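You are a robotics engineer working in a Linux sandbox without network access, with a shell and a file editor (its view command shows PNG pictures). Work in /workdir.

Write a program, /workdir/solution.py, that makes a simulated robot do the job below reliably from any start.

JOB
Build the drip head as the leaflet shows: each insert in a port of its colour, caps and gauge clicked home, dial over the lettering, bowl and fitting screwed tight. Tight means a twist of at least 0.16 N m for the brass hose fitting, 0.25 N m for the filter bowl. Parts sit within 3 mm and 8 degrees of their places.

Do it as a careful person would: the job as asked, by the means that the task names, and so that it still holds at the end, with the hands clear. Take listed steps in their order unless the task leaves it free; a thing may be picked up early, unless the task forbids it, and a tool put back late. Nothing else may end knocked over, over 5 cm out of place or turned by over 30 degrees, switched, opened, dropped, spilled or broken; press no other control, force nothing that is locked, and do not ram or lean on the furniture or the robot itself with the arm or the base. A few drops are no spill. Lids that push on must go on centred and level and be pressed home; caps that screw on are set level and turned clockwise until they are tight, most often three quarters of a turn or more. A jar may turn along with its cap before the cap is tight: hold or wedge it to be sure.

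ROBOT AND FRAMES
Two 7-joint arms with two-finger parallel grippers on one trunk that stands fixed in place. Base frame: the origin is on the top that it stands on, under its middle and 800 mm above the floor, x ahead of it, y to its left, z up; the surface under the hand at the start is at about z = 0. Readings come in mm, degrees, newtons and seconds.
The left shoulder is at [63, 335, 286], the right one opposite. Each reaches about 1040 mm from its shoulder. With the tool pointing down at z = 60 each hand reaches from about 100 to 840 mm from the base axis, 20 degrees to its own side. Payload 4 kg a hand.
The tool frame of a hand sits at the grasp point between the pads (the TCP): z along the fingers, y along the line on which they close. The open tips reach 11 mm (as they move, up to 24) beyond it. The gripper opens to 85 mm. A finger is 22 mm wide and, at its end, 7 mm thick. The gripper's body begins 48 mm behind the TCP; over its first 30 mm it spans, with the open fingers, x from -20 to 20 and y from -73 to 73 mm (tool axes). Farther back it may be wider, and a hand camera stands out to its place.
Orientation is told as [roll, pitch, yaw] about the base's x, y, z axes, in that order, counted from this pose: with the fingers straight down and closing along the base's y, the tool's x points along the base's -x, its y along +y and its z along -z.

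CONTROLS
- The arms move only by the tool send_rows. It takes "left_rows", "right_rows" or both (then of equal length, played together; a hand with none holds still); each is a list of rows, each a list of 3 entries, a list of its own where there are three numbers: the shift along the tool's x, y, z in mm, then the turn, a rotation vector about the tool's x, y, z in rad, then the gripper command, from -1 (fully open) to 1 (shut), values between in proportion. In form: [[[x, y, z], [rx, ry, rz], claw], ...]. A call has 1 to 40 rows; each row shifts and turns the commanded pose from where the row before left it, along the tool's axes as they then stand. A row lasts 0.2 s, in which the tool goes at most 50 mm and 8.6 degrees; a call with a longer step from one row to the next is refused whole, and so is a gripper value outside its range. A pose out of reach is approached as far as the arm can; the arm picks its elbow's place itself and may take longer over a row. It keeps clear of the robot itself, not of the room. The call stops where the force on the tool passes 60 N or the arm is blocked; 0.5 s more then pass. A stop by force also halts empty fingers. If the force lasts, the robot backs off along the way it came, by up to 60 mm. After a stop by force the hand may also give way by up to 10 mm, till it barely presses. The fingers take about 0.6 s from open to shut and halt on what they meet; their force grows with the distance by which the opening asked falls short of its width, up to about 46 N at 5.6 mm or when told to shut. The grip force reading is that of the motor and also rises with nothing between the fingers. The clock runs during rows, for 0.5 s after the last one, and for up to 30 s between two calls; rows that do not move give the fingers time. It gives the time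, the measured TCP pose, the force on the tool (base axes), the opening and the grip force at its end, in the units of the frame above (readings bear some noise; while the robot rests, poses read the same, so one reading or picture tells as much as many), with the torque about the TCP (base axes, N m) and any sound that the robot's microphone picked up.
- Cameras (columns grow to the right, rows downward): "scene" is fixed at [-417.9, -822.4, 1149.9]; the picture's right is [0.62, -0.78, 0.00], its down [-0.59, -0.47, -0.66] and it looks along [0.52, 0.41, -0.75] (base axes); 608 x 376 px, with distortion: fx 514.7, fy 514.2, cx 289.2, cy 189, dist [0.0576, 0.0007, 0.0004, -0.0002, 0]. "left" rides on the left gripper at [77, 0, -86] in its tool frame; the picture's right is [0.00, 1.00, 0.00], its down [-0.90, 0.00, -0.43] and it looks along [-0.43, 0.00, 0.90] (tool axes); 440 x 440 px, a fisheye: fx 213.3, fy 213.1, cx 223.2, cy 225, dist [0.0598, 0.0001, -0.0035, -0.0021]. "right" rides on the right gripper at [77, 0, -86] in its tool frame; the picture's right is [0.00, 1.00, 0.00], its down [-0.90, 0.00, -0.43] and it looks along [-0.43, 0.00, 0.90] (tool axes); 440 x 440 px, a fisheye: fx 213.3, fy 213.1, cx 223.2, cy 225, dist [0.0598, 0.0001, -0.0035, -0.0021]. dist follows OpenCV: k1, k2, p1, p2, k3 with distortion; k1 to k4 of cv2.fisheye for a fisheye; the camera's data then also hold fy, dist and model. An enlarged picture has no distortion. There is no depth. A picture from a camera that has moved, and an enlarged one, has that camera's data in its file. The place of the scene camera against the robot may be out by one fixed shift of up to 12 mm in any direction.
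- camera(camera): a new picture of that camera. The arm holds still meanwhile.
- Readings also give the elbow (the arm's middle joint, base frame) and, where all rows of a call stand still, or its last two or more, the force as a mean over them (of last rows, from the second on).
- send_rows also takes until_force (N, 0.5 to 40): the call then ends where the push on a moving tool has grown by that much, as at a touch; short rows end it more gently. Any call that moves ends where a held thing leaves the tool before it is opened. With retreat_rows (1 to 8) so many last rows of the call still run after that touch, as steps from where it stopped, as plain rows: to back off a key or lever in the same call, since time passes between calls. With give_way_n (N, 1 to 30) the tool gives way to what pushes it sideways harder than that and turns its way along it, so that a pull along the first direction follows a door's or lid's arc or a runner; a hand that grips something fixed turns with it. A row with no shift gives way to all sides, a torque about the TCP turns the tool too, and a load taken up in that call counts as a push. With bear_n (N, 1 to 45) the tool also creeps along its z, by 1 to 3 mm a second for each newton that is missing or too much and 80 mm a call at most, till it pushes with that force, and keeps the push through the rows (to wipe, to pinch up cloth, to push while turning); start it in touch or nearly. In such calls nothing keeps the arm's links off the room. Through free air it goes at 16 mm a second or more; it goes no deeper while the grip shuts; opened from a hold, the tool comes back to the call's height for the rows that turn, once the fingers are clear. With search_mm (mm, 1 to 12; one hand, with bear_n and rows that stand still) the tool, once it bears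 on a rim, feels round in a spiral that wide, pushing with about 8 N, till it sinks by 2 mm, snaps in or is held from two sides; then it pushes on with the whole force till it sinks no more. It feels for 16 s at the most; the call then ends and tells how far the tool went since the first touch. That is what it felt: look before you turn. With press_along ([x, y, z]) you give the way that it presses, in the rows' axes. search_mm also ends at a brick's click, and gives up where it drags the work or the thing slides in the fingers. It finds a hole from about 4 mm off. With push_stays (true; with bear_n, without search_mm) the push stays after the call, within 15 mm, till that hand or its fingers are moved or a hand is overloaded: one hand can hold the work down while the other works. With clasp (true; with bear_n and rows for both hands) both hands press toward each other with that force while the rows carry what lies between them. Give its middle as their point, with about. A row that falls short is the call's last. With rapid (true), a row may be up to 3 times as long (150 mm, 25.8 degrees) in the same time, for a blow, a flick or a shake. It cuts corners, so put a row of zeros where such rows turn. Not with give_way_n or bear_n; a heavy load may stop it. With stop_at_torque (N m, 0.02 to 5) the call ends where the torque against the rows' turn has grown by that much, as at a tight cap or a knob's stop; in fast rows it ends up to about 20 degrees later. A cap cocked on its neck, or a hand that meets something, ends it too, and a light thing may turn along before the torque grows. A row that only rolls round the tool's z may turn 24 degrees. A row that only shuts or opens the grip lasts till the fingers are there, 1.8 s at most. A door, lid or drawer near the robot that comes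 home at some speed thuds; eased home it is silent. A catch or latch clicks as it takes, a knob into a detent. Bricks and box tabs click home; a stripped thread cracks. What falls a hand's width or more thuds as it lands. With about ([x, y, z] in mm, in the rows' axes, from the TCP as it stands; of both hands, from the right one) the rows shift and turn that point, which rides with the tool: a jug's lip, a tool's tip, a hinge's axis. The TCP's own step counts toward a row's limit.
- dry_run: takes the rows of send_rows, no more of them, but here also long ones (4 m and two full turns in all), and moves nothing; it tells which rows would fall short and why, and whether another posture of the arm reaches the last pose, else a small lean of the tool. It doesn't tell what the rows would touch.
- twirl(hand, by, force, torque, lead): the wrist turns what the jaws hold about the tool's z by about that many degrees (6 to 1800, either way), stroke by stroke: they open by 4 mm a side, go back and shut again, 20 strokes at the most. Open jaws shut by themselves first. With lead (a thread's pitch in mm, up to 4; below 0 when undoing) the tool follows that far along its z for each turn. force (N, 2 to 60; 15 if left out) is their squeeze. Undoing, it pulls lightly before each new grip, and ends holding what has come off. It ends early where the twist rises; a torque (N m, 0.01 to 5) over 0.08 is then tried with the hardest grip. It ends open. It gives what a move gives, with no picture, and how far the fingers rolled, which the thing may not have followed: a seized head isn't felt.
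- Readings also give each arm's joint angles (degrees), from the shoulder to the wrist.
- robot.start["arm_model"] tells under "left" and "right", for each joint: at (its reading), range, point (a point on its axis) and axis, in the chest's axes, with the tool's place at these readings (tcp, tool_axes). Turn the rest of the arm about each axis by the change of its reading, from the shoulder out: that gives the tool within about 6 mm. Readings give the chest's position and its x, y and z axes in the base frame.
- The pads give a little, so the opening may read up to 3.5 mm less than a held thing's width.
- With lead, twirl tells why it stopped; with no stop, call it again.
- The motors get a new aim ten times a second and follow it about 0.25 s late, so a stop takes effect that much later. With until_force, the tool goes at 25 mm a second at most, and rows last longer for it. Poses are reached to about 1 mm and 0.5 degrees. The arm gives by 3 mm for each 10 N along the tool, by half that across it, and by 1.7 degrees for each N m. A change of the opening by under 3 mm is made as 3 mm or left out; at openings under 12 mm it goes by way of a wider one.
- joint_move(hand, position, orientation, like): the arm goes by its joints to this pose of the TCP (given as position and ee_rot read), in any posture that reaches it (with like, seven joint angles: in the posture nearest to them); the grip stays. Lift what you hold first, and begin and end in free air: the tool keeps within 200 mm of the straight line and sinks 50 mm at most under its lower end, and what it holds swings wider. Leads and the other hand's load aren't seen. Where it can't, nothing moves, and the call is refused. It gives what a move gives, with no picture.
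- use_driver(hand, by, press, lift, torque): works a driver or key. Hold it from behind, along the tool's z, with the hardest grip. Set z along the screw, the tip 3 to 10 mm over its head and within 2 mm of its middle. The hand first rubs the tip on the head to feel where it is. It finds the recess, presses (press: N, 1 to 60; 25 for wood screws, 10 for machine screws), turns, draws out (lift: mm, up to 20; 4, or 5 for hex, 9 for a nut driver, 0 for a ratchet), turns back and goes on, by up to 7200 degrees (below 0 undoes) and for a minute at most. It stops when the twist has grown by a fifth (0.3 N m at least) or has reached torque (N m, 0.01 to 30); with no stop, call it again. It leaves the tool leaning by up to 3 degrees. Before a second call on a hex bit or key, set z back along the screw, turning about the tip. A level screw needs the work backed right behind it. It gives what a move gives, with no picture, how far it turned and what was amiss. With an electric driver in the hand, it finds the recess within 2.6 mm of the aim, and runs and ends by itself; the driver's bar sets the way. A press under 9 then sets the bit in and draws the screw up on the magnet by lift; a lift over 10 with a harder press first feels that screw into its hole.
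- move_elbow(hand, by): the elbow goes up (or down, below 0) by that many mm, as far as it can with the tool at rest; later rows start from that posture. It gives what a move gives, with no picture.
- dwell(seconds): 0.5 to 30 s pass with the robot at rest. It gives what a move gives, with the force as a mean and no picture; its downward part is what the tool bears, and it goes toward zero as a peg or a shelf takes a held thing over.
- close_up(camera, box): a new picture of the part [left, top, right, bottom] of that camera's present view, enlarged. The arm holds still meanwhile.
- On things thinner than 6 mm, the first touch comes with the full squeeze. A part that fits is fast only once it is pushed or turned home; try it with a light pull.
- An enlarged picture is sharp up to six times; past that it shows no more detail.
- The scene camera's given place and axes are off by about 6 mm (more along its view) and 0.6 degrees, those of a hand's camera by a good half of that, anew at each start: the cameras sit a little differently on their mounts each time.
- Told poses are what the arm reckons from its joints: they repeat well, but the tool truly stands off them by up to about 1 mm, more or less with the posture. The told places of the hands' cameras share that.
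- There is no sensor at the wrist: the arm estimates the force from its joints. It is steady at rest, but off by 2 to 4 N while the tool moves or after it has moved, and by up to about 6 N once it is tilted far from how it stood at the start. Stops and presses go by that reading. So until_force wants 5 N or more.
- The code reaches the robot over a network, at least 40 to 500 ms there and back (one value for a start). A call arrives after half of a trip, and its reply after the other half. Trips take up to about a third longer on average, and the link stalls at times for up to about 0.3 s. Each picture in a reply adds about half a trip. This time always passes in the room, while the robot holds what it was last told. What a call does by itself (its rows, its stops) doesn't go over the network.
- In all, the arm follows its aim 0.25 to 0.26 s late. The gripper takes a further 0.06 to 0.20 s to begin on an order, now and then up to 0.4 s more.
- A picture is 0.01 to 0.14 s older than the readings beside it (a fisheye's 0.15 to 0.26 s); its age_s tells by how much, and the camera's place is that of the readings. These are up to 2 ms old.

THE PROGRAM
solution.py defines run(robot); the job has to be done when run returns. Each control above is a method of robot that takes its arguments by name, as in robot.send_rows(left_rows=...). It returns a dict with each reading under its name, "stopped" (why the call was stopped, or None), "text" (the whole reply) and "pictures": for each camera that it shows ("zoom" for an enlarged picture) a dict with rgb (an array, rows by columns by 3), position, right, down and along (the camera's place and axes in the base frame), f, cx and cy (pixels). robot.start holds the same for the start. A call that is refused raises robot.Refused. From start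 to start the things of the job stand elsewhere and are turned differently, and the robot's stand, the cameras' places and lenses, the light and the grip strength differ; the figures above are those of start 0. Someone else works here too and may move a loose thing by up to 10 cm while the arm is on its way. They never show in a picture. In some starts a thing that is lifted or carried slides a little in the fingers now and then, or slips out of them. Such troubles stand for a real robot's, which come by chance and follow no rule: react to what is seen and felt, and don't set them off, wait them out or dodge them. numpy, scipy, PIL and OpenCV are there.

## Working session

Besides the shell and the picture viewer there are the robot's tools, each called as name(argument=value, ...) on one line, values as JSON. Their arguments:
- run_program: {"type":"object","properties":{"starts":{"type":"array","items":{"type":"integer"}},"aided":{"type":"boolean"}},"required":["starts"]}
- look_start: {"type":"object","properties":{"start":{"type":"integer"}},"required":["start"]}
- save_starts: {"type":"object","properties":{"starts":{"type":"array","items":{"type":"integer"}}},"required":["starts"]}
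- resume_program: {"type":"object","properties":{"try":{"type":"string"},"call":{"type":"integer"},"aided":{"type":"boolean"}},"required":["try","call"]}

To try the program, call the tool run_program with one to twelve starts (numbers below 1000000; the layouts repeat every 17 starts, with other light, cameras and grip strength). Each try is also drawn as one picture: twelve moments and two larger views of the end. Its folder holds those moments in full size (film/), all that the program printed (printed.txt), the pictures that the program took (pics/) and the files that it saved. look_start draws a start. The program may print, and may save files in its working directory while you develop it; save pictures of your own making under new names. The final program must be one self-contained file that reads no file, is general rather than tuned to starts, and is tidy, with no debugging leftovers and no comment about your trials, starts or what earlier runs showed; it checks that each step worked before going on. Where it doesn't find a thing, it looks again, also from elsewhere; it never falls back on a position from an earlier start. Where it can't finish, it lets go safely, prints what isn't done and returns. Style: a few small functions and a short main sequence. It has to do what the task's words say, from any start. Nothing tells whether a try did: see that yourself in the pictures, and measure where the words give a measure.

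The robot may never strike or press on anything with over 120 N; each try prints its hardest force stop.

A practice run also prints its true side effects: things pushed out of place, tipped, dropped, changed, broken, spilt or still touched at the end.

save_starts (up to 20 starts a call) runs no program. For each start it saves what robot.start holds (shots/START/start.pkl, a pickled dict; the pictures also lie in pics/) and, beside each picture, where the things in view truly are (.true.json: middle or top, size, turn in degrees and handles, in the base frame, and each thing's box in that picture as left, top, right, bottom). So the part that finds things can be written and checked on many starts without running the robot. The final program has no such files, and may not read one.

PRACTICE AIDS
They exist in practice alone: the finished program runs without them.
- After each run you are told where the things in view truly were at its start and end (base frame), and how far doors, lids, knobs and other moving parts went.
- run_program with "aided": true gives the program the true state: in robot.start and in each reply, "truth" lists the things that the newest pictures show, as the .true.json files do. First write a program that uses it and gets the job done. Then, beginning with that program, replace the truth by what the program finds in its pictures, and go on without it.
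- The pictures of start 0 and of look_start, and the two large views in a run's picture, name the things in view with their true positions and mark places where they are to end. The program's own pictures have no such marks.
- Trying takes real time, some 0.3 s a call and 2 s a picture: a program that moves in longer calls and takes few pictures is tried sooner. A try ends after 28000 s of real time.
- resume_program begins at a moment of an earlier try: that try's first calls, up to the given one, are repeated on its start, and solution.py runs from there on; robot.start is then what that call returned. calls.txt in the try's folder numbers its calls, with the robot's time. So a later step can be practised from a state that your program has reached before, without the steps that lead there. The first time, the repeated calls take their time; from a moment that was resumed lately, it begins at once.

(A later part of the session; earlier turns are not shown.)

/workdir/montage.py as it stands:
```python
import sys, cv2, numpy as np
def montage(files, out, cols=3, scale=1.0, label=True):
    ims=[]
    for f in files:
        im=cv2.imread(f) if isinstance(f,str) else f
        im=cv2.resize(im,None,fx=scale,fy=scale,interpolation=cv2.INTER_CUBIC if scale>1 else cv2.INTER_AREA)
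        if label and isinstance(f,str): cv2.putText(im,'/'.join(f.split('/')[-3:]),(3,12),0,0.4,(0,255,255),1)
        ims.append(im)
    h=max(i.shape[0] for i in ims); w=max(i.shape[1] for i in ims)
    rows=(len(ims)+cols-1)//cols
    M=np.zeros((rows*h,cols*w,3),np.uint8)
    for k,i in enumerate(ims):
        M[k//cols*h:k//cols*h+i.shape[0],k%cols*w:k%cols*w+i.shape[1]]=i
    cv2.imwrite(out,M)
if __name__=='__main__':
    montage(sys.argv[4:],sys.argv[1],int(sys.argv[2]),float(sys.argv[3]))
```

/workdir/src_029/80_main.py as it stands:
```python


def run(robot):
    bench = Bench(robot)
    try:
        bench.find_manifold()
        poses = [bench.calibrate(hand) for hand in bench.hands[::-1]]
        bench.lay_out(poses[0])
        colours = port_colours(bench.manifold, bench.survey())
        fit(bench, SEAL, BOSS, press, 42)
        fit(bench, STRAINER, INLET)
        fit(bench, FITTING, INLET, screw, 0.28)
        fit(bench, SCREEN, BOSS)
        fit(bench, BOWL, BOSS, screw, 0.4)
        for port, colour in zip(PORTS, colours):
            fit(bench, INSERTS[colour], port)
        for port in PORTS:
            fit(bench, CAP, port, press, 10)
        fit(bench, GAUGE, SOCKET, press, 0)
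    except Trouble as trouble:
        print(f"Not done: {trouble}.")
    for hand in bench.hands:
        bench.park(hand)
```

```bash
cd /workdir; cat src/70_work.py src/80_main.py
```

```text
# ---------------------------------------------------------------- moving parts

# The heights of a part's foot: clear of its seat, where it is let go, at rest, and home.
DEPTHS = {SEAL: (88.5, 88.5, 63, 49), STRAINER: (63.5, 55, 49, 49), FITTING: (77, 55, 55, 49),
          SCREEN: (84.4, 67.6, 67.6, 67.6), BOWL: (117.6, 60.2, 60.2, 54.5), CAP: (77, 50, 50, 49),
          GAUGE: (65.4, 50, 50, 48.3), **dict.fromkeys(INSERTS.values(), (63.2, 55, 49, 49))}
# Where a part is tried in its seat: along the line of sight, which pictures tell least well, and across.
FEELS = [(0, 0), (-1.7, 0), (1.7, 0), (0, 0), (-3.4, 0), (3.4, 0), (0, -1.5), (0, 1.5),
         (-1.7, -1.5), (1.7, 1.5), (-1.7, 1.5), (1.7, -1.5)]


class Seat(Part):
    """A part in its place on the manifold, in the manifold's frame."""

    def __init__(self, kind, place):
        self.place, self.examined, self.turned = place, False, 0
        self.clear, self.release, self.rest, self.home = DEPTHS[kind]
        super().__init__(kind, self.at(self.rest))

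    def at(self, height):
        return pose(self.place + height * Z)


def inspect(bench, hand, part, views):
    """Adds a close look to the views of a part and corrects its pose; tells whether the hand is still over it."""
    hover, screens = hand.aim, nearby(bench.screens(part), part.centre, 200)
    views.append(hand.look(part.corners(22)))
    seen = fit_either_way(part.kind, part.pose, views, screens, 8, 0.08)
    if len(views) == 1 and (seen.score < 0.5 or angle(views[0].camera[:3, 3] - part.centre, Z) > 48):
        views[:0] = bench.surround(part.centre, [(yaw, 170, 55, 55) for yaw in (90, -90)], hand)
        seen = fit_either_way(part.kind, part.pose, views, screens, 16, 0)
    if seen.score < 0.4 or hand.aim is hover and likeness(part.kind, seen.pose, views[-1:], screens) < 0.3:
        hand.failures.append(hover @ pose(HOVER * Z))
        raise Trouble(f"the {part.kind.name} is not where it was seen")
    error = np.linalg.norm(seen.corners(0) - part.corners(0), axis=1).max()
    part.pose, part.score = seen.pose, seen.score
    return hand.aim is hover and error < 3 + len(views)


def reach_for(bench, part, moves):
    """Brings an open hand over a part, for the best of the moves that an arm can make."""
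    tried = []
    for move in moves:
        hand, tool = move.hand, part.pose @ move.hold.tool
        if len(tried) < 12 and not any(h is hand and np.allclose(T[:3, :3], tool[:3, :3], atol=0.2) for h, T in tried):
            tried.append((hand, tool))
            hand.asked = move.hold.width + 2 * move.hold.room
            if bench.travel(hand, tool @ pose(-HOVER * Z), [tool, raised(tool, 60)]):
                return move
    raise Trouble(f"neither hand gets at the {part.kind.name}")


def approach(bench, part, seat):
    """Chooses a move, and chooses again as long as a close look finds the part otherwise than thought."""
    views = []
    for _ in range(4):
        move = reach_for(bench, part, plan(bench, part, seat))
        if inspect(bench, move.hand, part, views):
            return move
    raise Trouble(f"the {part.kind.name} does not keep its place")


def take(move, part):
    """Grips a part and lifts it; notes how it lies in the hand."""
    hand, hold = move.hand, move.hold
    tool = part.pose @ hold.tool
    hand.failures.append(tool)
    hand.settle(tool @ pose(-45 * Z))
    hand.feel(45 * tool[:3, 2])
    miss = carry(np.linalg.inv(tool), hand.pose[:3, 3][None])[0]
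    if abs(miss[2]) > 4.5 or abs(hand.grip(hold.width - 6) - hold.width) > 4:
        let_go(move)
        raise Trouble(f"the fingers did not close on the {part.kind.name}")
    move.source, move.grasp = hand.aim, np.linalg.inv(hold.tool @ pose(miss * (1, 0, 1)))
    hand.load = Part(part.kind, move.grasp).corners(0)
    hand.move(raised(hand.aim, 20), raised(hand.aim, 50), step=15)


def let_go(move):
    hand = move.hand
    hand.load = np.zeros((0, 3))
    hand.grip(move.hold.width + 2 * move.hold.room)
    hand.move(hand.aim @ pose(-20 * Z), hand.aim @ pose(-HOVER * Z), step=15)


def bring(bench, move, part, height):
    """Carries the held part to a place over the best goal that the arm can reach."""
    for goal in move.goals[:20]:
        tool = goal @ move.hold.tool
        if bench.travel(move.hand, raised(tool, height), [tool, tool @ pose(-HOVER * Z)], part):
            return goal
    raise Trouble(f"the {move.hand.side} arm cannot bring the {part.kind.name} where it has to go")


def check_grasp(move, part, also=np.zeros((0, 3))):
    """Looks at the held part, which may have slid, and at some points near it."""
    hand = move.hand
    held = Part(part.kind, hand.pose @ move.grasp)
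    view = hand.look(np.vstack([held.corners(12), also]))
    if abs(hand.read("opening") - move.hold.width) > 4:
        raise Trouble(f"the {part.kind.name} is no longer held as it was")
    if part.kind is not SEAL:
        seen = fit_held(part.kind, held.pose, view, [])
        if seen.score > 0.3:
            move.grasp = np.linalg.inv(hand.pose) @ seen.pose
    return view


def put_down(bench, move, part):
    """Sets the held part down on the bench."""
    hand = move.hand
    goal = bring(bench, move, part, 30)
    check_grasp(move, part)
    hand.settle(raised(goal @ np.linalg.inv(move.grasp), 8))
    hand.feel(-16 * Z, 6)
    part.pose = pose((hand.pose @ move.grasp - goal)[:3, 3] * (1, 1, 0)) @ goal
    part.stops.append(part.centre)
    let_go(move)


def insert(bench, move, part, seat):
    """Lowers the held part into its seat and lets go; where it meets the rim, it is tried a little aside."""
    hand, clear = move.hand, seat.clear - seat.release
    goal = np.linalg.inv(bench.manifold) @ bring(bench, move, part, clear + 14)
    for along, across in FEELS:
        view = check_grasp(move, part, carry(bench.manifold, seat.place + lattice((-28, 28), (-28, 28), [55])))
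        if not bench.refit([view], seat.place, Part(part.kind, hand.pose @ move.grasp).solids) and not seat.examined:
            raise Trouble(f"the {part.kind.name}'s seat is not where it was")
        sight = unit((bench.manifold @ goal - view.camera)[:3, 3] * (1, 1, 0))
        tool = pose(along * sight + across * np.cross(Z, sight)) @ bench.manifold @ goal @ np.linalg.inv(move.grasp)
        hand.settle(raised(tool, clear + 4 * (clear > 0)))
        if part.kind is SEAL:
            return let_go(move)
        hand.feel(-(clear + 9) * Z, 6)
        if hand.pose[2, 3] - tool[2, 3] < 4:
            return let_go(move)
        hand.move(raised(tool, clear + 14), step=10)
    raise Trouble(f"the {part.kind.name} does not go into its seat")


def is_seated(bench, seat, views):
    """Whether the views show a part in the seat; the seal may lie askew, but has to ring the boss."""
    if seat.kind is SEAL:
        rays = [[turn(Z, a)[:3, 0] * r + z * Z for r in range(18, 31, 2) for z in (56, 68)] for a in range(0, 360, 30)]
        tints = [view.tint(carry(bench.manifold, seat.place + rays), SEAL.colour) for view in views]
        return np.sum(np.max(tints, axis=(0, 2)) > 0.6) > 9
    screens = nearby(bench.screens(seat), carry(bench.manifold, [seat.place + 90 * Z]), 100)
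    return any(likeness(seat.kind, bench.manifold @ seat.at(height), views, screens) > 0.35
               for height in np.arange(seat.rest, seat.home - 1, -2.8))


def advance(bench, seat):
    """Brings a part to its seat, or to a place on the bench if it has to be turned or freed first."""
    part = bench.part = bench.choose(seat.kind)
    move = bench.move = approach(bench, part, seat)
    take(move, part)
    if move.purpose == "seat":
        insert(bench, move, part, seat)
        part.pose = bench.manifold @ seat.pose
        if not is_seated(bench, seat, [move.hand.look(part.corners(25))]):
            raise Trouble(f"the {seat.kind.name} is not to be seen in its seat")
        bench.loose.remove(part)
        bench.fitted.append(seat)
    else:
        put_down(bench, move, part)
    move.hand.failures.pop()
    bench.part = bench.move = None


def put_back(bench):
    """Sets down a part that is still held, where it was taken from if the arm gets there."""
    move, part = bench.move, bench.part
    if move and len(move.hand.load):
        hand = move.hand
        if hand.grip(hand.asked) > hand.asked + 2.5:
            hand.send([raised(hand.aim, 25)], step=10)
            bench.travel(hand, raised(move.source, 30), but=part)
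            hand.feel(-hand.pose[2, 3] * Z)
        part.pose = hand.pose @ move.grasp
        let_go(move)


def recover(bench, seat):
    """After trouble: frees the hands, and looks at the seat and for the part in question."""
    put_back(bench)
    lift_off(bench.hands[1])
    if seat in bench.fitted:
        bench.fitted.remove(seat)
    views = bench.examine(seat.place)
    seat.examined, part, bench.part, bench.move = True, bench.part, None, None
    if is_seated(bench, seat, views) and (seat.rest > seat.home or is_felt(bench, seat)):
        bench.fitted.append(seat)
    if part in bench.loose:
        bench.loose.remove(part)
        bench.doubted.append(part)
        if bench.missing(part.kind):
            bench.search(part.centre)


# ---------------------------------------------------------------- making parts fast

def stand_over(bench, hands, seat, tools, opening, avoid=(), extras=0):
    """Brings a hand over the easiest of some tool poses, which are told in the manifold's frame."""
    poses = bench.manifold @ np.array(tools)
    risks = risk(raised(poses, 8), opening, 2, bench.obstacles(seat) + [*avoid], bench.floors).clip(0, 20) + extras
    options = [(cost + 2 * (np.linalg.norm((hand.aim - T)[:3, 3]) > 200) + np.linalg.norm((hand.aim - T)[:3, :3]) / 5,
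                hand, T, tool) for hand in hands
               for cost, T, tool in zip(effort(hand, poses) + hand.wariness(poses) + risks, poses, tools)]
    for cost, hand, T, tool in sorted(options, key=lambda option: option[0])[:30]:
        hand.asked = opening
        if cost < np.inf and bench.travel(hand, raised(T, 45), [raised(T, -3)]):
            place = tool[:3, 3] * (1, 1, 0)
            view = hand.look(carry(bench.manifold, place + lattice((-45, 45), (-45, 45), (DECK, tool[2, 3]))))
            if not bench.refit([view], place) and not seat.examined:
                raise Trouble(f"the {seat.kind.name}'s seat is not where it was")
            return hand, bench.manifold @ tool
    raise Trouble(f"no hand gets to the {seat.kind.name}")


def tips_over(bench, seat, height, opening, leans=(0, -8, 8)):
    """Brings a hand over a seat; gives it and the pose in which its finger tips are at that height."""
    tools = [tool_pose(seat.place + height * Z, yaw) @ turn(Y, lean) @ pose((-11 * np.sign(lean), 0, -tip_reach(opening)))
             for yaw in HEADINGS for lean in leans]
    return stand_over(bench, bench.hands, seat, tools, opening, extras=np.tile(np.abs(leans), len(HEADINGS)) / 3)


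def bear_down(hand, tool, start, limit, spread=0):
    """Presses down from `start` over a pose, till it is there, a click comes or the force is at the limit.

    The hand gives way to forces from the side, and where it meets resistance the fingers part by up
    to `spread`. It lifts off again and tells how far short its tips stayed.
    """
    hand.settle(raised(tool, start))
    unloaded, opening = hand.read("force"), hand.asked
    for _ in range(20):
        force = hand.read("force") - unloaded
        short = (hand.pose - tool)[2, 3] + tip_reach(opening) - tip_reach(hand.asked)
        if hand.clicked or force[2] > limit or short < 0.7:
            break
        hand.asked = min(hand.asked + 3.5 * (force[2] > 7), opening + spread)
        step = min(short + 0.5, 5 if force[2] < limit - 8 else 3)
        hand.send([pose(force * (0.1, 0.1, 0) - step * Z) @ hand.aim], touching=True)
    hand.move(raised(tool, start), raised(tool, 30), step=10)
    hand.asked = opening
    return short


def is_felt(bench, seat):
    """Whether the finger tips meet the top of a part that drops into its seat."""
    hand, tool = tips_over(bench, seat, seat.home + seat.kind.height - 6, 2 * seat.kind.radius - 8)
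    return abs(bear_down(hand, tool, 12, 8) - 6) < 3


def press(bench, seat, shoulder, opening):
    """Presses a part till it clicks, on its face that lies at the height `shoulder`."""
    hand, tool = tips_over(bench, seat, seat.home + shoulder - 6, opening)
    bear_down(hand, tool, 13, 49)
    if not any(each.clicked for each in bench.hands):
        hand.failures.append(tool)
        raise Trouble(f"the {seat.kind.name} has not clicked home")


def press_seal(bench, seat):
    """Walks the seal down its boss in short strokes, crosswise in turn, so that it does not jam askew."""
    hand, tool = tips_over(bench, seat, seat.home + SEAL.height, 43, [0])
    crosswise = [T for T in (tool @ turn(Z, 90), tool @ turn(Z, -90)) if hand.reaches([raised(T, 30), T])]
    reached = [18, 18]
    for stroke, T in zip(range(16), itertools.cycle([tool, *crosswise[:1]])):
        depth = max(max(reached[-2:]) - 5, -2.5)
        hand.move(raised(T, 30))
        reached.append(depth + bear_down(hand, raised(T, depth), 24 - depth, 18 + 2 * stroke, 7))
        if np.abs(reached[-2:]).max() < 1.8:
            return
    raise Trouble("the seal has not gone home")


def press_gauge(bench, seat):
    """Presses the gauge home, provided that its dial faces the lettering."""
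    views = bench.examine(seat.place)
    seen = fit_resting(GAUGE, bench.manifold @ seat.pose, views, bench.screens(seat), 2)
    if angle(seen.pose[:3, 0], bench.manifold[:3, 0]) > 4:
        bench.fitted.remove(seat)
        bench.loose.append(seen)
    else:
        press(bench, seat, GAUGE.height, 0)


def hold_down(bench, hand, seat):
    """Has a hand bear on the manifold between its farthest ports, leaning away from the seat."""
    tools = [tool_pose(PORTS[[0, 1, 3, 4]].mean(0) + (DECK + 3) * Z, yaw, (x, y, 0)) @ pose(-tip_reach(0) * Z)
             for yaw in HEADINGS for x in (15, 25) for y in (-10, 0, 10, 20)]
    swept = placed(bench.manifold, [rod(seat.place + 150 * Z, seat.place + 500 * Z, 130)])
    hand, tool = stand_over(bench, [hand], seat, tools, 0, swept)
    hand.settle(raised(tool, 8))
    hand.bearing = True
    if not hand.feel(-20 * Z):
        raise Trouble("the manifold is not to be felt")
    hand.send([hand.aim] * 6, bear_n=20, push_stays=True, press_along=(-hand.aim[2, :3]).tolist())


def lift_off(hand):
    if hand.bearing:
        hand.bearing = False
        hand.send([raised(hand.aim, 25), raised(hand.aim, 70)], step=10)


def screw(bench, seat, depth, torque):
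    """Turns a part clockwise till it is tight, while the other hand holds the manifold down."""
    opening = 2 * seat.kind.radius + 12
    hold_down(bench, bench.hands[1], seat)
    tools = [tool_pose(seat.place + (seat.rest + depth + tip_reach(opening)) * Z, yaw) for yaw in HEADINGS]
    hand, tool = stand_over(bench, bench.hands[:1], seat, tools, opening)
    hand.settle(raised(tool, 30))
    hand.feel(-30 * Z)
    for _ in range(4):
        reply = hand.note(hand.robot.twirl(hand=hand.side, by=720, force=30, torque=torque, lead=3))
        hand.aim, tight = hand.pose, "rose to the torque" in reply["text"]
        seat.turned += reply["fingers rolled"]
        if tight:
            break
    hand.move(raised(hand.aim, 20), raised(hand.aim, 70), step=15)
    lift_off(bench.hands[1])
    if not tight or seat.turned < 540:
        raise Trouble(f"the {seat.kind.name} has not run down its thread and become tight")


def fit(bench, kind, place, fasten=None, *how):
    """Fits one part and makes it fast; after trouble it takes stock and tries again."""
    seat, troubled = Seat(kind, place), False
    for hand in bench.hands:
        hand.clicked = False
    for _ in range(14):
        try:
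            if troubled:
                recover(bench, seat)
            troubled = False
            if seat not in bench.fitted:
                advance(bench, seat)
            if fasten and seat in bench.fitted:
                fasten(bench, seat, *how)
            if seat in bench.fitted:
                seat.pose = seat.at(seat.home)
                return
        except (Trouble, bench.hands[0].robot.Refused) as trouble:
            print(f"Trying again: {trouble}.")
            troubled = True
    raise Trouble(f"the {kind.name} could not be fitted")


def assemble(bench):
    bench.find_manifold()
    bench.lay_out([bench.calibrate(hand) for hand in bench.hands[::-1]][0])
    colours = port_colours(bench.manifold, bench.survey())
    fit(bench, SEAL, BOSS, press_seal)
    fit(bench, STRAINER, INLET)
    fit(bench, FITTING, INLET, screw, 14, 0.26)
    fit(bench, SCREEN, BOSS)
    fit(bench, BOWL, BOSS, screw, 40, 0.38)
    for port, colour in zip(PORTS, colours):
        fit(bench, INSERTS[colour], port)
    for port in PORTS:
        fit(bench, CAP, port, press, 33, 13)
    fit(bench, GAUGE, SOCKET, press_gauge)


def withdraw(bench):
    put_back(bench)
    lift_off(bench.hands[1])
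    for hand in bench.hands:
        bench.park(hand)


def run(robot):
    bench = Bench(robot)
    for stage in (assemble, withdraw):
        try:
            stage(bench)
        except (Trouble, robot.Refused) as trouble:
            print(f"Not done: {trouble}.")
```

```bash
cd /workdir; cat exp/dbg.py; cat zv.py; cat t8.py; cat sh.py; cat ed.py; ls runs | tail -25
```

```text
# ---- development tracing
import pickle, time, sys
np.set_printoptions(suppress=True, precision=1, linewidth=200)
NAMES={'red flow insert':'red insert','green flow insert':'green insert','blue flow insert':'blue insert','inlet strainer':'strainer','orange seal':'seal','filter screen':'screen','barbed cap':'cap','brass hose fitting':'fitting','filter bowl':'bowl','pressure gauge':'gauge'}
KINDS = [SEAL, STRAINER, SCREEN, FITTING, BOWL, *INSERTS.values(), CAP, GAUGE]
G=dict(n=0,calls=0,pics=0,t0=time.time(),truth=[],clock=0,views=[])
def log(*a):
    with open('log.txt','a') as f: _print(f"[{G['calls']} {G['clock']:.0f}s {time.time()-G['t0']:.0f}r]",*a,file=f)
import builtins
_print=builtins.print
def print(*a): log('>>>',*a); _print(*a)
class Pk(pickle.Pickler):
    def persistent_id(s,o): return ('k',o.name) if isinstance(o,Kind) else ('r',0) if isinstance(o,Spy) else ('c',o.__name__) if isinstance(o,type) and o.__name__ in ('Bench','Hand','Part','Seat') else None
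class Un(pickle.Unpickler):
    def persistent_load(s,p): return [k for k in KINDS if k.name==p[1]][0] if p[0]=='k' else G['robot'] if p[0]=='r' else globals()[p[1]]
def save(b): Pk(open(f"state{G.get('step',0):02d}.pkl",'wb')).dump((G['calls'],G.get('step',0),G['colours'],b.__dict__))
def terr(kind,T):
    c=carry(T,[kind.height/2*Z])[0]
    L=[(np.linalg.norm(c-t['centre']),t) for t in G['truth'] if NAMES.get(t['name'])==kind.name]
    if not L: return ''
    d,t=min(L,key=lambda x:x[0]); return f"err {c-t['centre']} tilt {t.get('tilt')}"
def shot(tag,view,items,scr=[]):
    im=np.round(view.tone**2-4)[:,:,::-1].astype(np.uint8).copy()
    for shape,T,col in items:
        for u in view.pixels(view.trace(shape,T,2.0,scr)[0]): cv2.circle(im,(int(round(u[0])),int(round(u[1]))),0,col,-1)
    G['n']+=1; cv2.putText(im,f"{G['n']} {tag}",(3,14),0,0.5,(0,255,255),1); cv2.imwrite(f"d{G['n']:03d}.jpg",im,[1,92]); return f"#{G['n']}"
def tl(T): return f"t{angle(T[:3,2],-Z):.0f}{'u' if T[2,0]>0.05 else 'd' if T[2,0]<-0.05 else ''}y{tilt_and_yaw(T)[1]:.0f}"
def wrap(owner,name):
    def deco(f):
        orig=getattr(owner,name) if owner else globals()[name]
        g=lambda *a,**k: f(orig,*a,**k)
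        setattr(owner,name,g) if owner else globals().__setitem__(name,g)
    return deco
class Spy:
    def __init__(s,r): s.r=r; s.start=r.start; s.Refused=r.Refused; G['truth']=r.start.get('truth',[])
    def __getattr__(s,n):
        def f(**k):
            r=getattr(s.r,n)(**k); G['calls']+=1
            G['truth']=r.get('truth') or G['truth']; G['clock']=r.get('clock',G['clock'])
            if n=='joint_move': log('    unwind',k['hand'],r['stopped'])
            if n=='twirl' or 'bear_n' in k: log('   ',n,r['stopped'],{a:b for a,b in r.items() if not a.startswith(('left','right','chest','clock','text','pictures','truth','stopped'))},[r[x] for x in r if x.endswith('_position') and (k.get('hand','?') in x or x[:-9]+'_rows' in k)],r['right_force'])
            elif r.get('heard') or r.get('stopped') and 'changed by' not in r['stopped']: log('    !',r.get('heard'),r.get('stopped'))
            if n=='send_rows' and 'short' in r['text']: log('    short:',r['text'][:200].replace('\n',' '))
            if n=='dry_run' and 'fall short' in r['text']: G['dry']=G.get('dry',0)+1; G['why']=r['text']
            return r
        return f
@wrap(Hand,'outlet')
def _(o,h,T,s):
    r=o(h,T,s)
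    if not np.allclose(r,T) and G.get('out')!=T.tobytes(): G['out']=T.tobytes(); log('    outlet',T[:3,3],(r-T)[:2,3])
    return r
@wrap(Hand,'look')
def _(o,h,p):
    G['view']=o(h,p); return G['view']
@wrap(Bench,'detect')
def _(o,b,views,*a):
    old=list(b.loose); o(b,views,*a)
    for p in b.loose:
        if p not in old: log('  found',p.kind.name,p.centre,'|' if p.stands else '_',f'{p.score:.2f}',terr(p.kind,p.pose))
    if len(views)<=4:
        for v in views: shot('search',v,[(p.kind.shape,p.pose,(0,0,255)) for p in b.loose])
@wrap(None,'reach_for')
def _(o,b,part,moves):
    G['dry']=0
    try: m=o(b,part,moves)
    except Trouble: log('  noway',len(moves),G['dry'],G.get('why','')[:300]); raise
    log(f"{part.kind.name} {part.centre} {m.purpose} {m.hand.side} cost {m.cost:.1f} (#{moves.index(m)}, dry {G['dry']}) {tl(part.pose@m.hold.tool)} > {tl(m.goals[0]@m.hold.tool)} w{m.hold.width} r{m.hold.room}"); return m
@wrap(None,'fit_either_way')
def _(o,*a):
    G['seen']=o(*a); return G['seen']
@wrap(None,'inspect')
def _(o,b,h,part,views):
    old=part.corners(0); e='?'; n=len(views)
    try: e=o(b,h,part,views); return e
    finally: log(f"  inspect {e} n{len(views)} {G['seen'].score:.2f} moved {np.linalg.norm(G['seen'].corners(0)-old,axis=1).max():.1f}",terr(part.kind,G['seen'].pose),*[shot('inspect',v,[(part.kind.shape,G['seen'].pose,(0,0,255))]) for v in (views[n:] or views)[::2]])
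@wrap(None,'fit_held')
def _(o,kind,T,view,scr):
    p=o(kind,T,view,scr); h=view.hand.pose; c=[kind.middle*Z]
    log(f"  held {p.score:.2f} slid {(carry(p.pose,c)-carry(T,c))[0]@h[:3,:3]} rot {rotvec(p.pose@np.linalg.inv(T))@h[:3,:3]} op {view.hand.read('opening')}",terr(kind,p.pose),shot('held',view,[(kind.shape,p.pose,(0,0,255))])); return p
@wrap(Bench,'refit')
def _(o,b,views,place,*a,**k):
    old=b.manifold; sc=[]; om=match
    globals()['match']=lambda *a:(sc.append(om(*a)),G.__setitem__('sh',a))[0] or sc[-1]
    try: r=o(b,views,place,*a,**k)
    finally: globals()['match']=om
    log(f"  refit {r} {np.round(np.array(sc)*100)} by {(carry(b.manifold,[place])-carry(old,[place]))[0][:2]} at {carry(b.manifold,[place])[0][:2]} yaw {rotvec(b.manifold)[2]:.2f}",views and shot('refit',views[-1],[(G['sh'][0],b.manifold,(0,255,255))],G['sh'][3])); return r
@wrap(Hand,'feel')
def _(o,h,shift,*a):
    p=h.pose[:3,3]; r=o(h,shift,*a); log(f"  feel {r} went {(h.pose[:3,3]-p)@unit(shift):.1f}/{np.linalg.norm(shift):.0f} side {h.pose[:3,3]-p-unit(shift)*((h.pose[:3,3]-p)@unit(shift))} F {h.read('force')}"); return r
@wrap(None,'is_seated')
def _(o,b,seat,views):
    sc=[]; ol=likeness
    globals()['likeness']=lambda *a:(sc.append(ol(*a)),sc[-1])[1]
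    r=o(b,seat,views); globals()['likeness']=ol
    T=b.manifold@seat.pose; log('  seated',r,len(views),np.round(np.array(sc)*100),terr(seat.kind,T),shot('seated',views[0],[(seat.kind.shape,T,(0,0,255))])); return r
@wrap(None,'bear_down')
def _(o,*a):
    tr=[]; os=Hand.send
    def send(h,*a,**k):
        r=os(h,*a,**k)
        if k.get('touching'): tr.append(f"{h.pose[2,3]-tip_reach(h.asked):.1f}:{h.read('force')[2]:.0f}"); G['F']=h.read('force'); G['tl']=h.side+tl(h.pose)
        return r
    Hand.send=send
    try: return o(*a)
    finally: Hand.send=os; b,seat=G['seat']; log('  press',G.get('tl'),' '.join(tr),G.get('F'),terr(seat.kind,b.manifold@pose(seat.place+seat.home*Z)))
@wrap(None,'screw')
def _(o,b,seat,*a):
    r=o(b,seat,*a); log('  screw',r,terr(seat.kind,b.manifold@pose(seat.place+seat.home*Z))); return r
@wrap(None,'stand_over')
def _(o,b,hands,seat,*a,**k):
    G['dry']=0; G['seat']=b,seat; h,T=o(b,hands,seat,*a,**k); log('  over',seat.kind.name,h.side,tl(T),'dry',G['dry']); return h,T
@wrap(None,'port_colours')
def _(o,*a):
    if not RESUME: G['colours']=o(*a); log(G['colours'])
    return G['colours']
@wrap(None,'fit')
def _(o,b,kind,place,*a):
    if G.get('step',0)==0 and not RESUME: save(b); log('SAVED 0')
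    G['step']=G.get('step',0)+1
    if G['step']>G.get('skip',0) and (not ONLY or G['step'] in ONLY):
        o(b,kind,place,*a); save(b); log('DONE',G['step'],kind.name)
@wrap(None,'run')
def _(o,robot):
    G['robot']=Spy(robot)
    if RESUME:
        G['calls'],G['skip'],G['colours'],d=Un(open(RESUME,'rb')).load(); survey=Bench.survey; [p.__dict__.setdefault('stops',[]) for p in d['loose']]
        Bench.__init__=lambda b,r: b.__dict__.update(d)
        Bench.find_manifold=Bench.calibrate=Bench.lay_out=lambda *a: None
        Bench.survey=lambda b: survey(b) if G.get('step') else None
    try: o(G['robot'])
    finally: log('end')
DROP=globals().get('DROP',0)
if DROP:
    @wrap(Hand,'move')
    def _(o,h,*path,step=40.0):
        rng=G.setdefault('rng',np.random.default_rng(int(abs(h.robot.start['right_position'][1])*10+abs(h.robot.start['left_position'][0])*10)+SEED))
        if len(h.load) and not G.get('back') and len(path)>1 and rng.random()<DROP*(0.3 if len(path)==2 else 0.7):
            rows=h.rows(path,step)[:38]; rows=rows[:rng.integers(1,len(rows)+1)]; c=rows[0][2]
            rows[-1][2]=max(c-0.4,-1); h.robot.send_rows(**{h.side+'_rows':rows+[[[0,0,0],[0,0,0],max(c-0.4,-1)]]})
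            h.note(h.robot.send_rows(**{h.side+'_rows':[[[0,0,0],[0,0,0],c]]})); h.aim=h.pose
            log('  DROP at',h.pose[:3,3]); raise Trouble('test drop')
        return o(h,*path,step=step)
    @wrap(None,'put_back')
    def _(o,b):
        G['back']=True
        try: return o(b)
        finally: G['back']=False
    @wrap(None,'fit')
    def _(o,b,*a):
        try: o(b,*a)
        except Trouble as t: print('FAILED',t); put_back(b); lift_off(b.hands[1]); b.part=b.move=None
@wrap(Bench,'search')
def _(o,b,place):
    o(b,place); ms=[k for k in KINDS if b.missing(k)]
    for k in ms:
        log('  STILL MISSING',k.name,'near',place,[(t['centre'],t.get('tilt')) for t in G['truth'] if NAMES.get(t['name'])==k.name and not any(np.linalg.norm(carry(T,[k.height/2*Z])[0]-t['centre'])<15 for T in [p.pose for p in b.loose if p.kind is k]+[b.manifold@p.pose for p in b.fitted if p.kind is k])])
        if G.get('colours'): Pk(open(f"miss{G['calls']:04d}.pkl",'wb')).dump((G['calls'],G.get('step',0),G['colours'],b.__dict__))
@wrap(Hand,'look')
def _(o,h,p):
    r=o(h,p); open('sides.txt','a').write(f"{G['calls']} {h.side} {h.read('opening')}\n"); return r
from t8 import *
import json
def zview(run,call,b,side=None,opening=85):
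    f=sorted(glob.glob(f'runs/{run}/pics/*_zoom.png'),key=lambda f:int(f.split('/')[-1][:-9]))[zooms(run,0,9999).index(call)][:-4]; pic=json.load(open(f+'.json')); pic['rgb']=cv2.imread(f+'.png')[:,:,::-1].copy()
    vs=[]
    for h in b.hands:
        if side in (None,h.side):
            h.pose=camera_pose(pic)@np.linalg.inv(h.eye); h.reply=dict(h.reply); h.reply[h.side+'_opening']=opening
            vs.append(View(pic,h))
    return max(vs,key=lambda v:match(MANIFOLD,b.manifold,v))
def zooms(run,a,z): return [int(l.split()[0]) for l in open(f'runs/{run}/calls.txt') if 'close_up' in l and a<int(l.split()[0])<=z]
def sview(run,call,b):
    side,op=[l.split()[1:] for l in open(f'runs/{run}/sides.txt') if int(l.split()[0])==call][0]
    return zview(run,call,b,side,float(op))
def wire(view,solids,col=(0,0,255),im=None):
    im=np.round(view.tone**2-4)[:,:,::-1].astype(np.uint8).copy() if im is None else im
    for F,h in solids:
        if len(h)==3:
            c=lattice(*[(-a,a) for a in h]); L=[(c[i],c[j]) for i in range(8) for j in range(i) if (c[i]!=c[j]).sum()==1]
        else:
            r=circle(h[0],0,h[0]/3)[0]; L=[(r[i]+s*h[1]*Z,r[i-1]+s*h[1]*Z) for i in range(len(r)) for s in (-1,1)]
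        for a,c in L:
            P=carry(F,[a,c])
            if (view.rays(P-view.camera[:3,3])[:,2]>20).all():
                u=view.pixels(P).round().astype(int); cv2.line(im,tuple(map(int,u[0])),tuple(map(int,u[1])),col,1)
    return im
def grid(ims,n=3):
    ims=ims+[0*ims[0]]*(-len(ims)%n); cv2.imwrite('v/a.png',np.vstack([np.hstack(ims[i:i+n]) for i in range(0,len(ims),n)]))
import sys,time,pickle
from offl import *
g=lib(); globals().update(g)
class Un(pickle.Unpickler):
    def persistent_load(s,p): return [k for k in KINDS if k.name==p[1]][0] if p[0]=='k' else None if p[0]=='r' else globals()[p[1]]
def load(f):
    c,step,col,d=Un(open(f,'rb')).load(); b=Bench.__new__(Bench); d.pop('floors',None); b.__dict__.update(d); [p.__dict__.setdefault('stops',[]) for p in d['loose']]; return b
def tl(T): return f"t{angle(T[:3,2],-Z):.0f}{'u' if T[2,0]>0.05 else 'd' if T[2,0]<-0.05 else ''}y{tilt_and_yaw(T)[1]:.0f}"
def show(b,p,seat,n=1):
    t=time.time(); ms=plan(b,p,seat)
    print(p.kind.name,p.centre.round(),'|' if p.stands else '_',len(ms),f'{time.time()-t:.1f}s',[f"{m.purpose} {m.hand.side} {m.cost:.1f} hold{m.hold.cost:.1f} {tl(p.pose@m.hold.tool)}>{tl(m.goals[0]@m.hold.tool)} {m.goals[0][:2,3].round()}" for m in ms[:n]])
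if __name__=='__main__':
    b=load('runs/029_start9/state01.pkl'); b.scenery=TRUNK+b.scenery[len(TRUNK):]
    p=[p for p in b.loose if p.kind is STRAINER][0]
    show(b,p,Seat(STRAINER,INLET))
    p.pose=pose((53,20,0))@STRAINER.lying(110); show(b,p,Seat(STRAINER,INLET),2)
    for p in b.loose:
        if p.kind in (CAP,*INSERTS.values()): show(b,p,Seat(p.kind,PORTS[1]))
import sys,glob
from montage import montage
d=glob.glob(f'/workdir/runs/{sys.argv[1]}*')[0]
fs=[f'{d}/d{int(n):03d}.jpg' for n in sys.argv[2:]]
montage(fs,'/workdir/v/a.png',min(3,len(fs)) if len(fs)!=4 else 2,1.0,False)
def sub(f,a,b):
    f=[x for x in __import__('glob').glob('/workdir/src/*')+__import__('glob').glob('/workdir/exp/*') if f in x][0]
    s=open(f).read(); assert s.count(a)==1,(f,a,s.count(a)); open(f,'w').write(s.replace(a,b))
033_start0
033_start1
034_start0
035_start0
036_start2
036_start3
036_start4
037_start10
037_start11
037_start12
037_start13
037_start5
037_start6
037_start7
037_start8
038_start11
038_start12
038_start14
038_start15
038_start16
038_start3
038_start4
038_start5
038_start7
038_start9
```

```bash
cd /workdir; grep -an "bowl\|#2[0-9]\b\|#3[0-9]\b\|feel" runs/038_start3/log.txt | sed -n 1,70p | cut -c1-220 | sed -E 's/ [0-9]+s [0-9]+r\]/]/; s/  +/ /g' | tail -45
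```

```text
97:[339] held 0.71 slid [-0.2 -0.1 0.4] rot [ 0. -0.4 -0. ] op 53.2 #28
98:[339] refit True [58. 63.] by [-0.6 -0.4] at [297.1 -83.3] yaw 0.13 #29
99:[341] feel True went 47.5/66 side [ 0.1 -0.9 0. ] F [-0.2 -0.8 -0.3]
100:[343] held 0.69 slid [-0.1 0.1 -0.1] rot [-0.1 -0.3 0. ] op 53.2 #30
101:[343] refit True [58. 65.] by [-0.9 -0.7] at [296.2 -84. ] yaw 0.41 #31
102:[345] feel True went 46.9/66 side [0.4 0.1 0. ] F [ 0.5 -0.2 0.8]
103:[347] held 0.69 slid [ 0.3 -0.4 0. ] rot [ 0.1 0. -0. ] op 53.2 #32
104:[347] refit True [68. 66.] by [-0.1 0.6] at [296.1 -83.3] yaw 0.67 #33
105:[351] feel True went 47.4/66 side [0.6 0.1 0. ] F [ 1.5 -0.4 1.5]
106:[353] held 0.71 slid [-0.1 0.4 -0. ] rot [-0.1 -0.1 0. ] op 53.2 #34
107:[353] refit True [71. 70.] by [-0.4 0.2] at [295.7 -83.1] yaw 0.90 #35
108:[355] feel True went 49.3/66 side [-0.7 0.1 0. ] F [ 0. -2.2 0.6]
109:[357] held 0.68 slid [-0.2 -0. -0.2] rot [ 0. -0.1 -0. ] op 53.2 #36
110:[357] refit True [72. 72.] by [-0.4 0.2] at [295.3 -83. ] yaw 1.04 #37
111:[361] feel True went 46.7/66 side [0.2 0.6 0. ] F [ 0.5 -1. 0.3]
112:[363] held 0.71 slid [-0. -0.1 0.5] rot [ 0. -0. -0.] op 53.2 #38
113:[363] refit True [75. 76.] by [-0.6 -0.4] at [294.7 -83.3] yaw 1.26 #39
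114:[367] feel True went 48.0/66 side [-1. 0. 0.] F [ 0.5 -2.4 0.8]
117:[373] feel True went 47.3/66 side [0.4 0. 0. ] F [ 1.7 -1.8 -0.1]
120:[379] feel True went 48.8/66 side [-0.3 0.3 0. ] F [ 0.2 -1.2 0.6]
123:[384] feel True went 47.2/66 side [-0.7 -0.2 0. ] F [ 1.5 -0.3 -1.3]
126:[389] feel True went 50.1/66 side [-0.2 -0.9 0. ] F [ 1. -3.1 0.8]
127:[390] >>> Trying again: the bowl does not go into its seat.
128:[395] feel True went 24.7/114 side [0.5 0.7 0. ] F [ 0.1 -0.5 0.9]
131:[422] found bowl [373.2 152.9 49.7] | 0.66 
132:[427] bowl [373.2 152.9 49.7] seat right cost 0.8 (#0, dry 0) t0y15 > t0y107 w53.2 r7
134:[432] feel False went 45.4/45 side [ 0.4 -0.6 -0. ] F [1.8 0.4 1.5]
137:[442] feel True went 50.6/66 side [-0.4 0.4 0. ] F [ 3.4 0.8 -1. ]
140:[446] feel True went 54.2/66 side [1.4 0.3 0. ] F [-0.5 0.1 -0.7]
143:[452] feel True went 54.8/66 side [0. 0.7 0. ] F [1.3 0.2 0.7]
146:[458] feel True went 55.3/66 side [0.4 0.5 0. ] F [1. 1.3 0.6]
149:[463] feel True went 55.3/66 side [0.8 0.2 0. ] F [ 1.1 -1.3 3.8]
152:[469] feel True went 54.6/66 side [1. 0.8 0. ] F [1.5 1.8 0. ]
155:[475] feel True went 53.8/66 side [0.4 0.2 0. ] F [1. 0.7 2. ]
158:[480] feel True went 53.8/66 side [0.2 0.4 0. ] F [2.2 0.1 0. ]
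161:[486] feel True went 54.8/66 side [0.2 0.5 0. ] F [ 2.1 -0.3 0.4]
164:[491] feel True went 54.8/66 side [0.3 0.6 0. ] F [2.6 1. 1.3]
167:[497] feel True went 55.0/66 side [ 0.7 -0.4 0. ] F [1.8 1.4 1.1]
170:[503] feel True went 54.8/66 side [ 0.7 -0.8 0. ] F [ 1.8 -0.7 0.8]
171:[504] >>> Trying again: the bowl does not go into its seat.
172:[510] feel True went 23.7/112 side [0.5 0.8 0. ] F [ 0.9 -1.1 0.8]
175:[546] found bowl [369.9 152.5 49.6] | 0.59 
176:[550] bowl [369.9 152.5 49.6] seat left cost 1.7 (#0, dry 0) t0y-180 > t0y122 w53.2 r7
178:[555] feel False went 45.8/45 side [0.3 0.1 0. ] F [ 1.2 -1.2 0.8]
181:[562] feel True went 55.4/66 side [ 0.2 -0.2 0. ] F [ 1.1 -1. 0.4]
```

```bash
cd /workdir; python3 sh.py 038_start3 24 25 26 27 28 29
```

```text
(no output)
```

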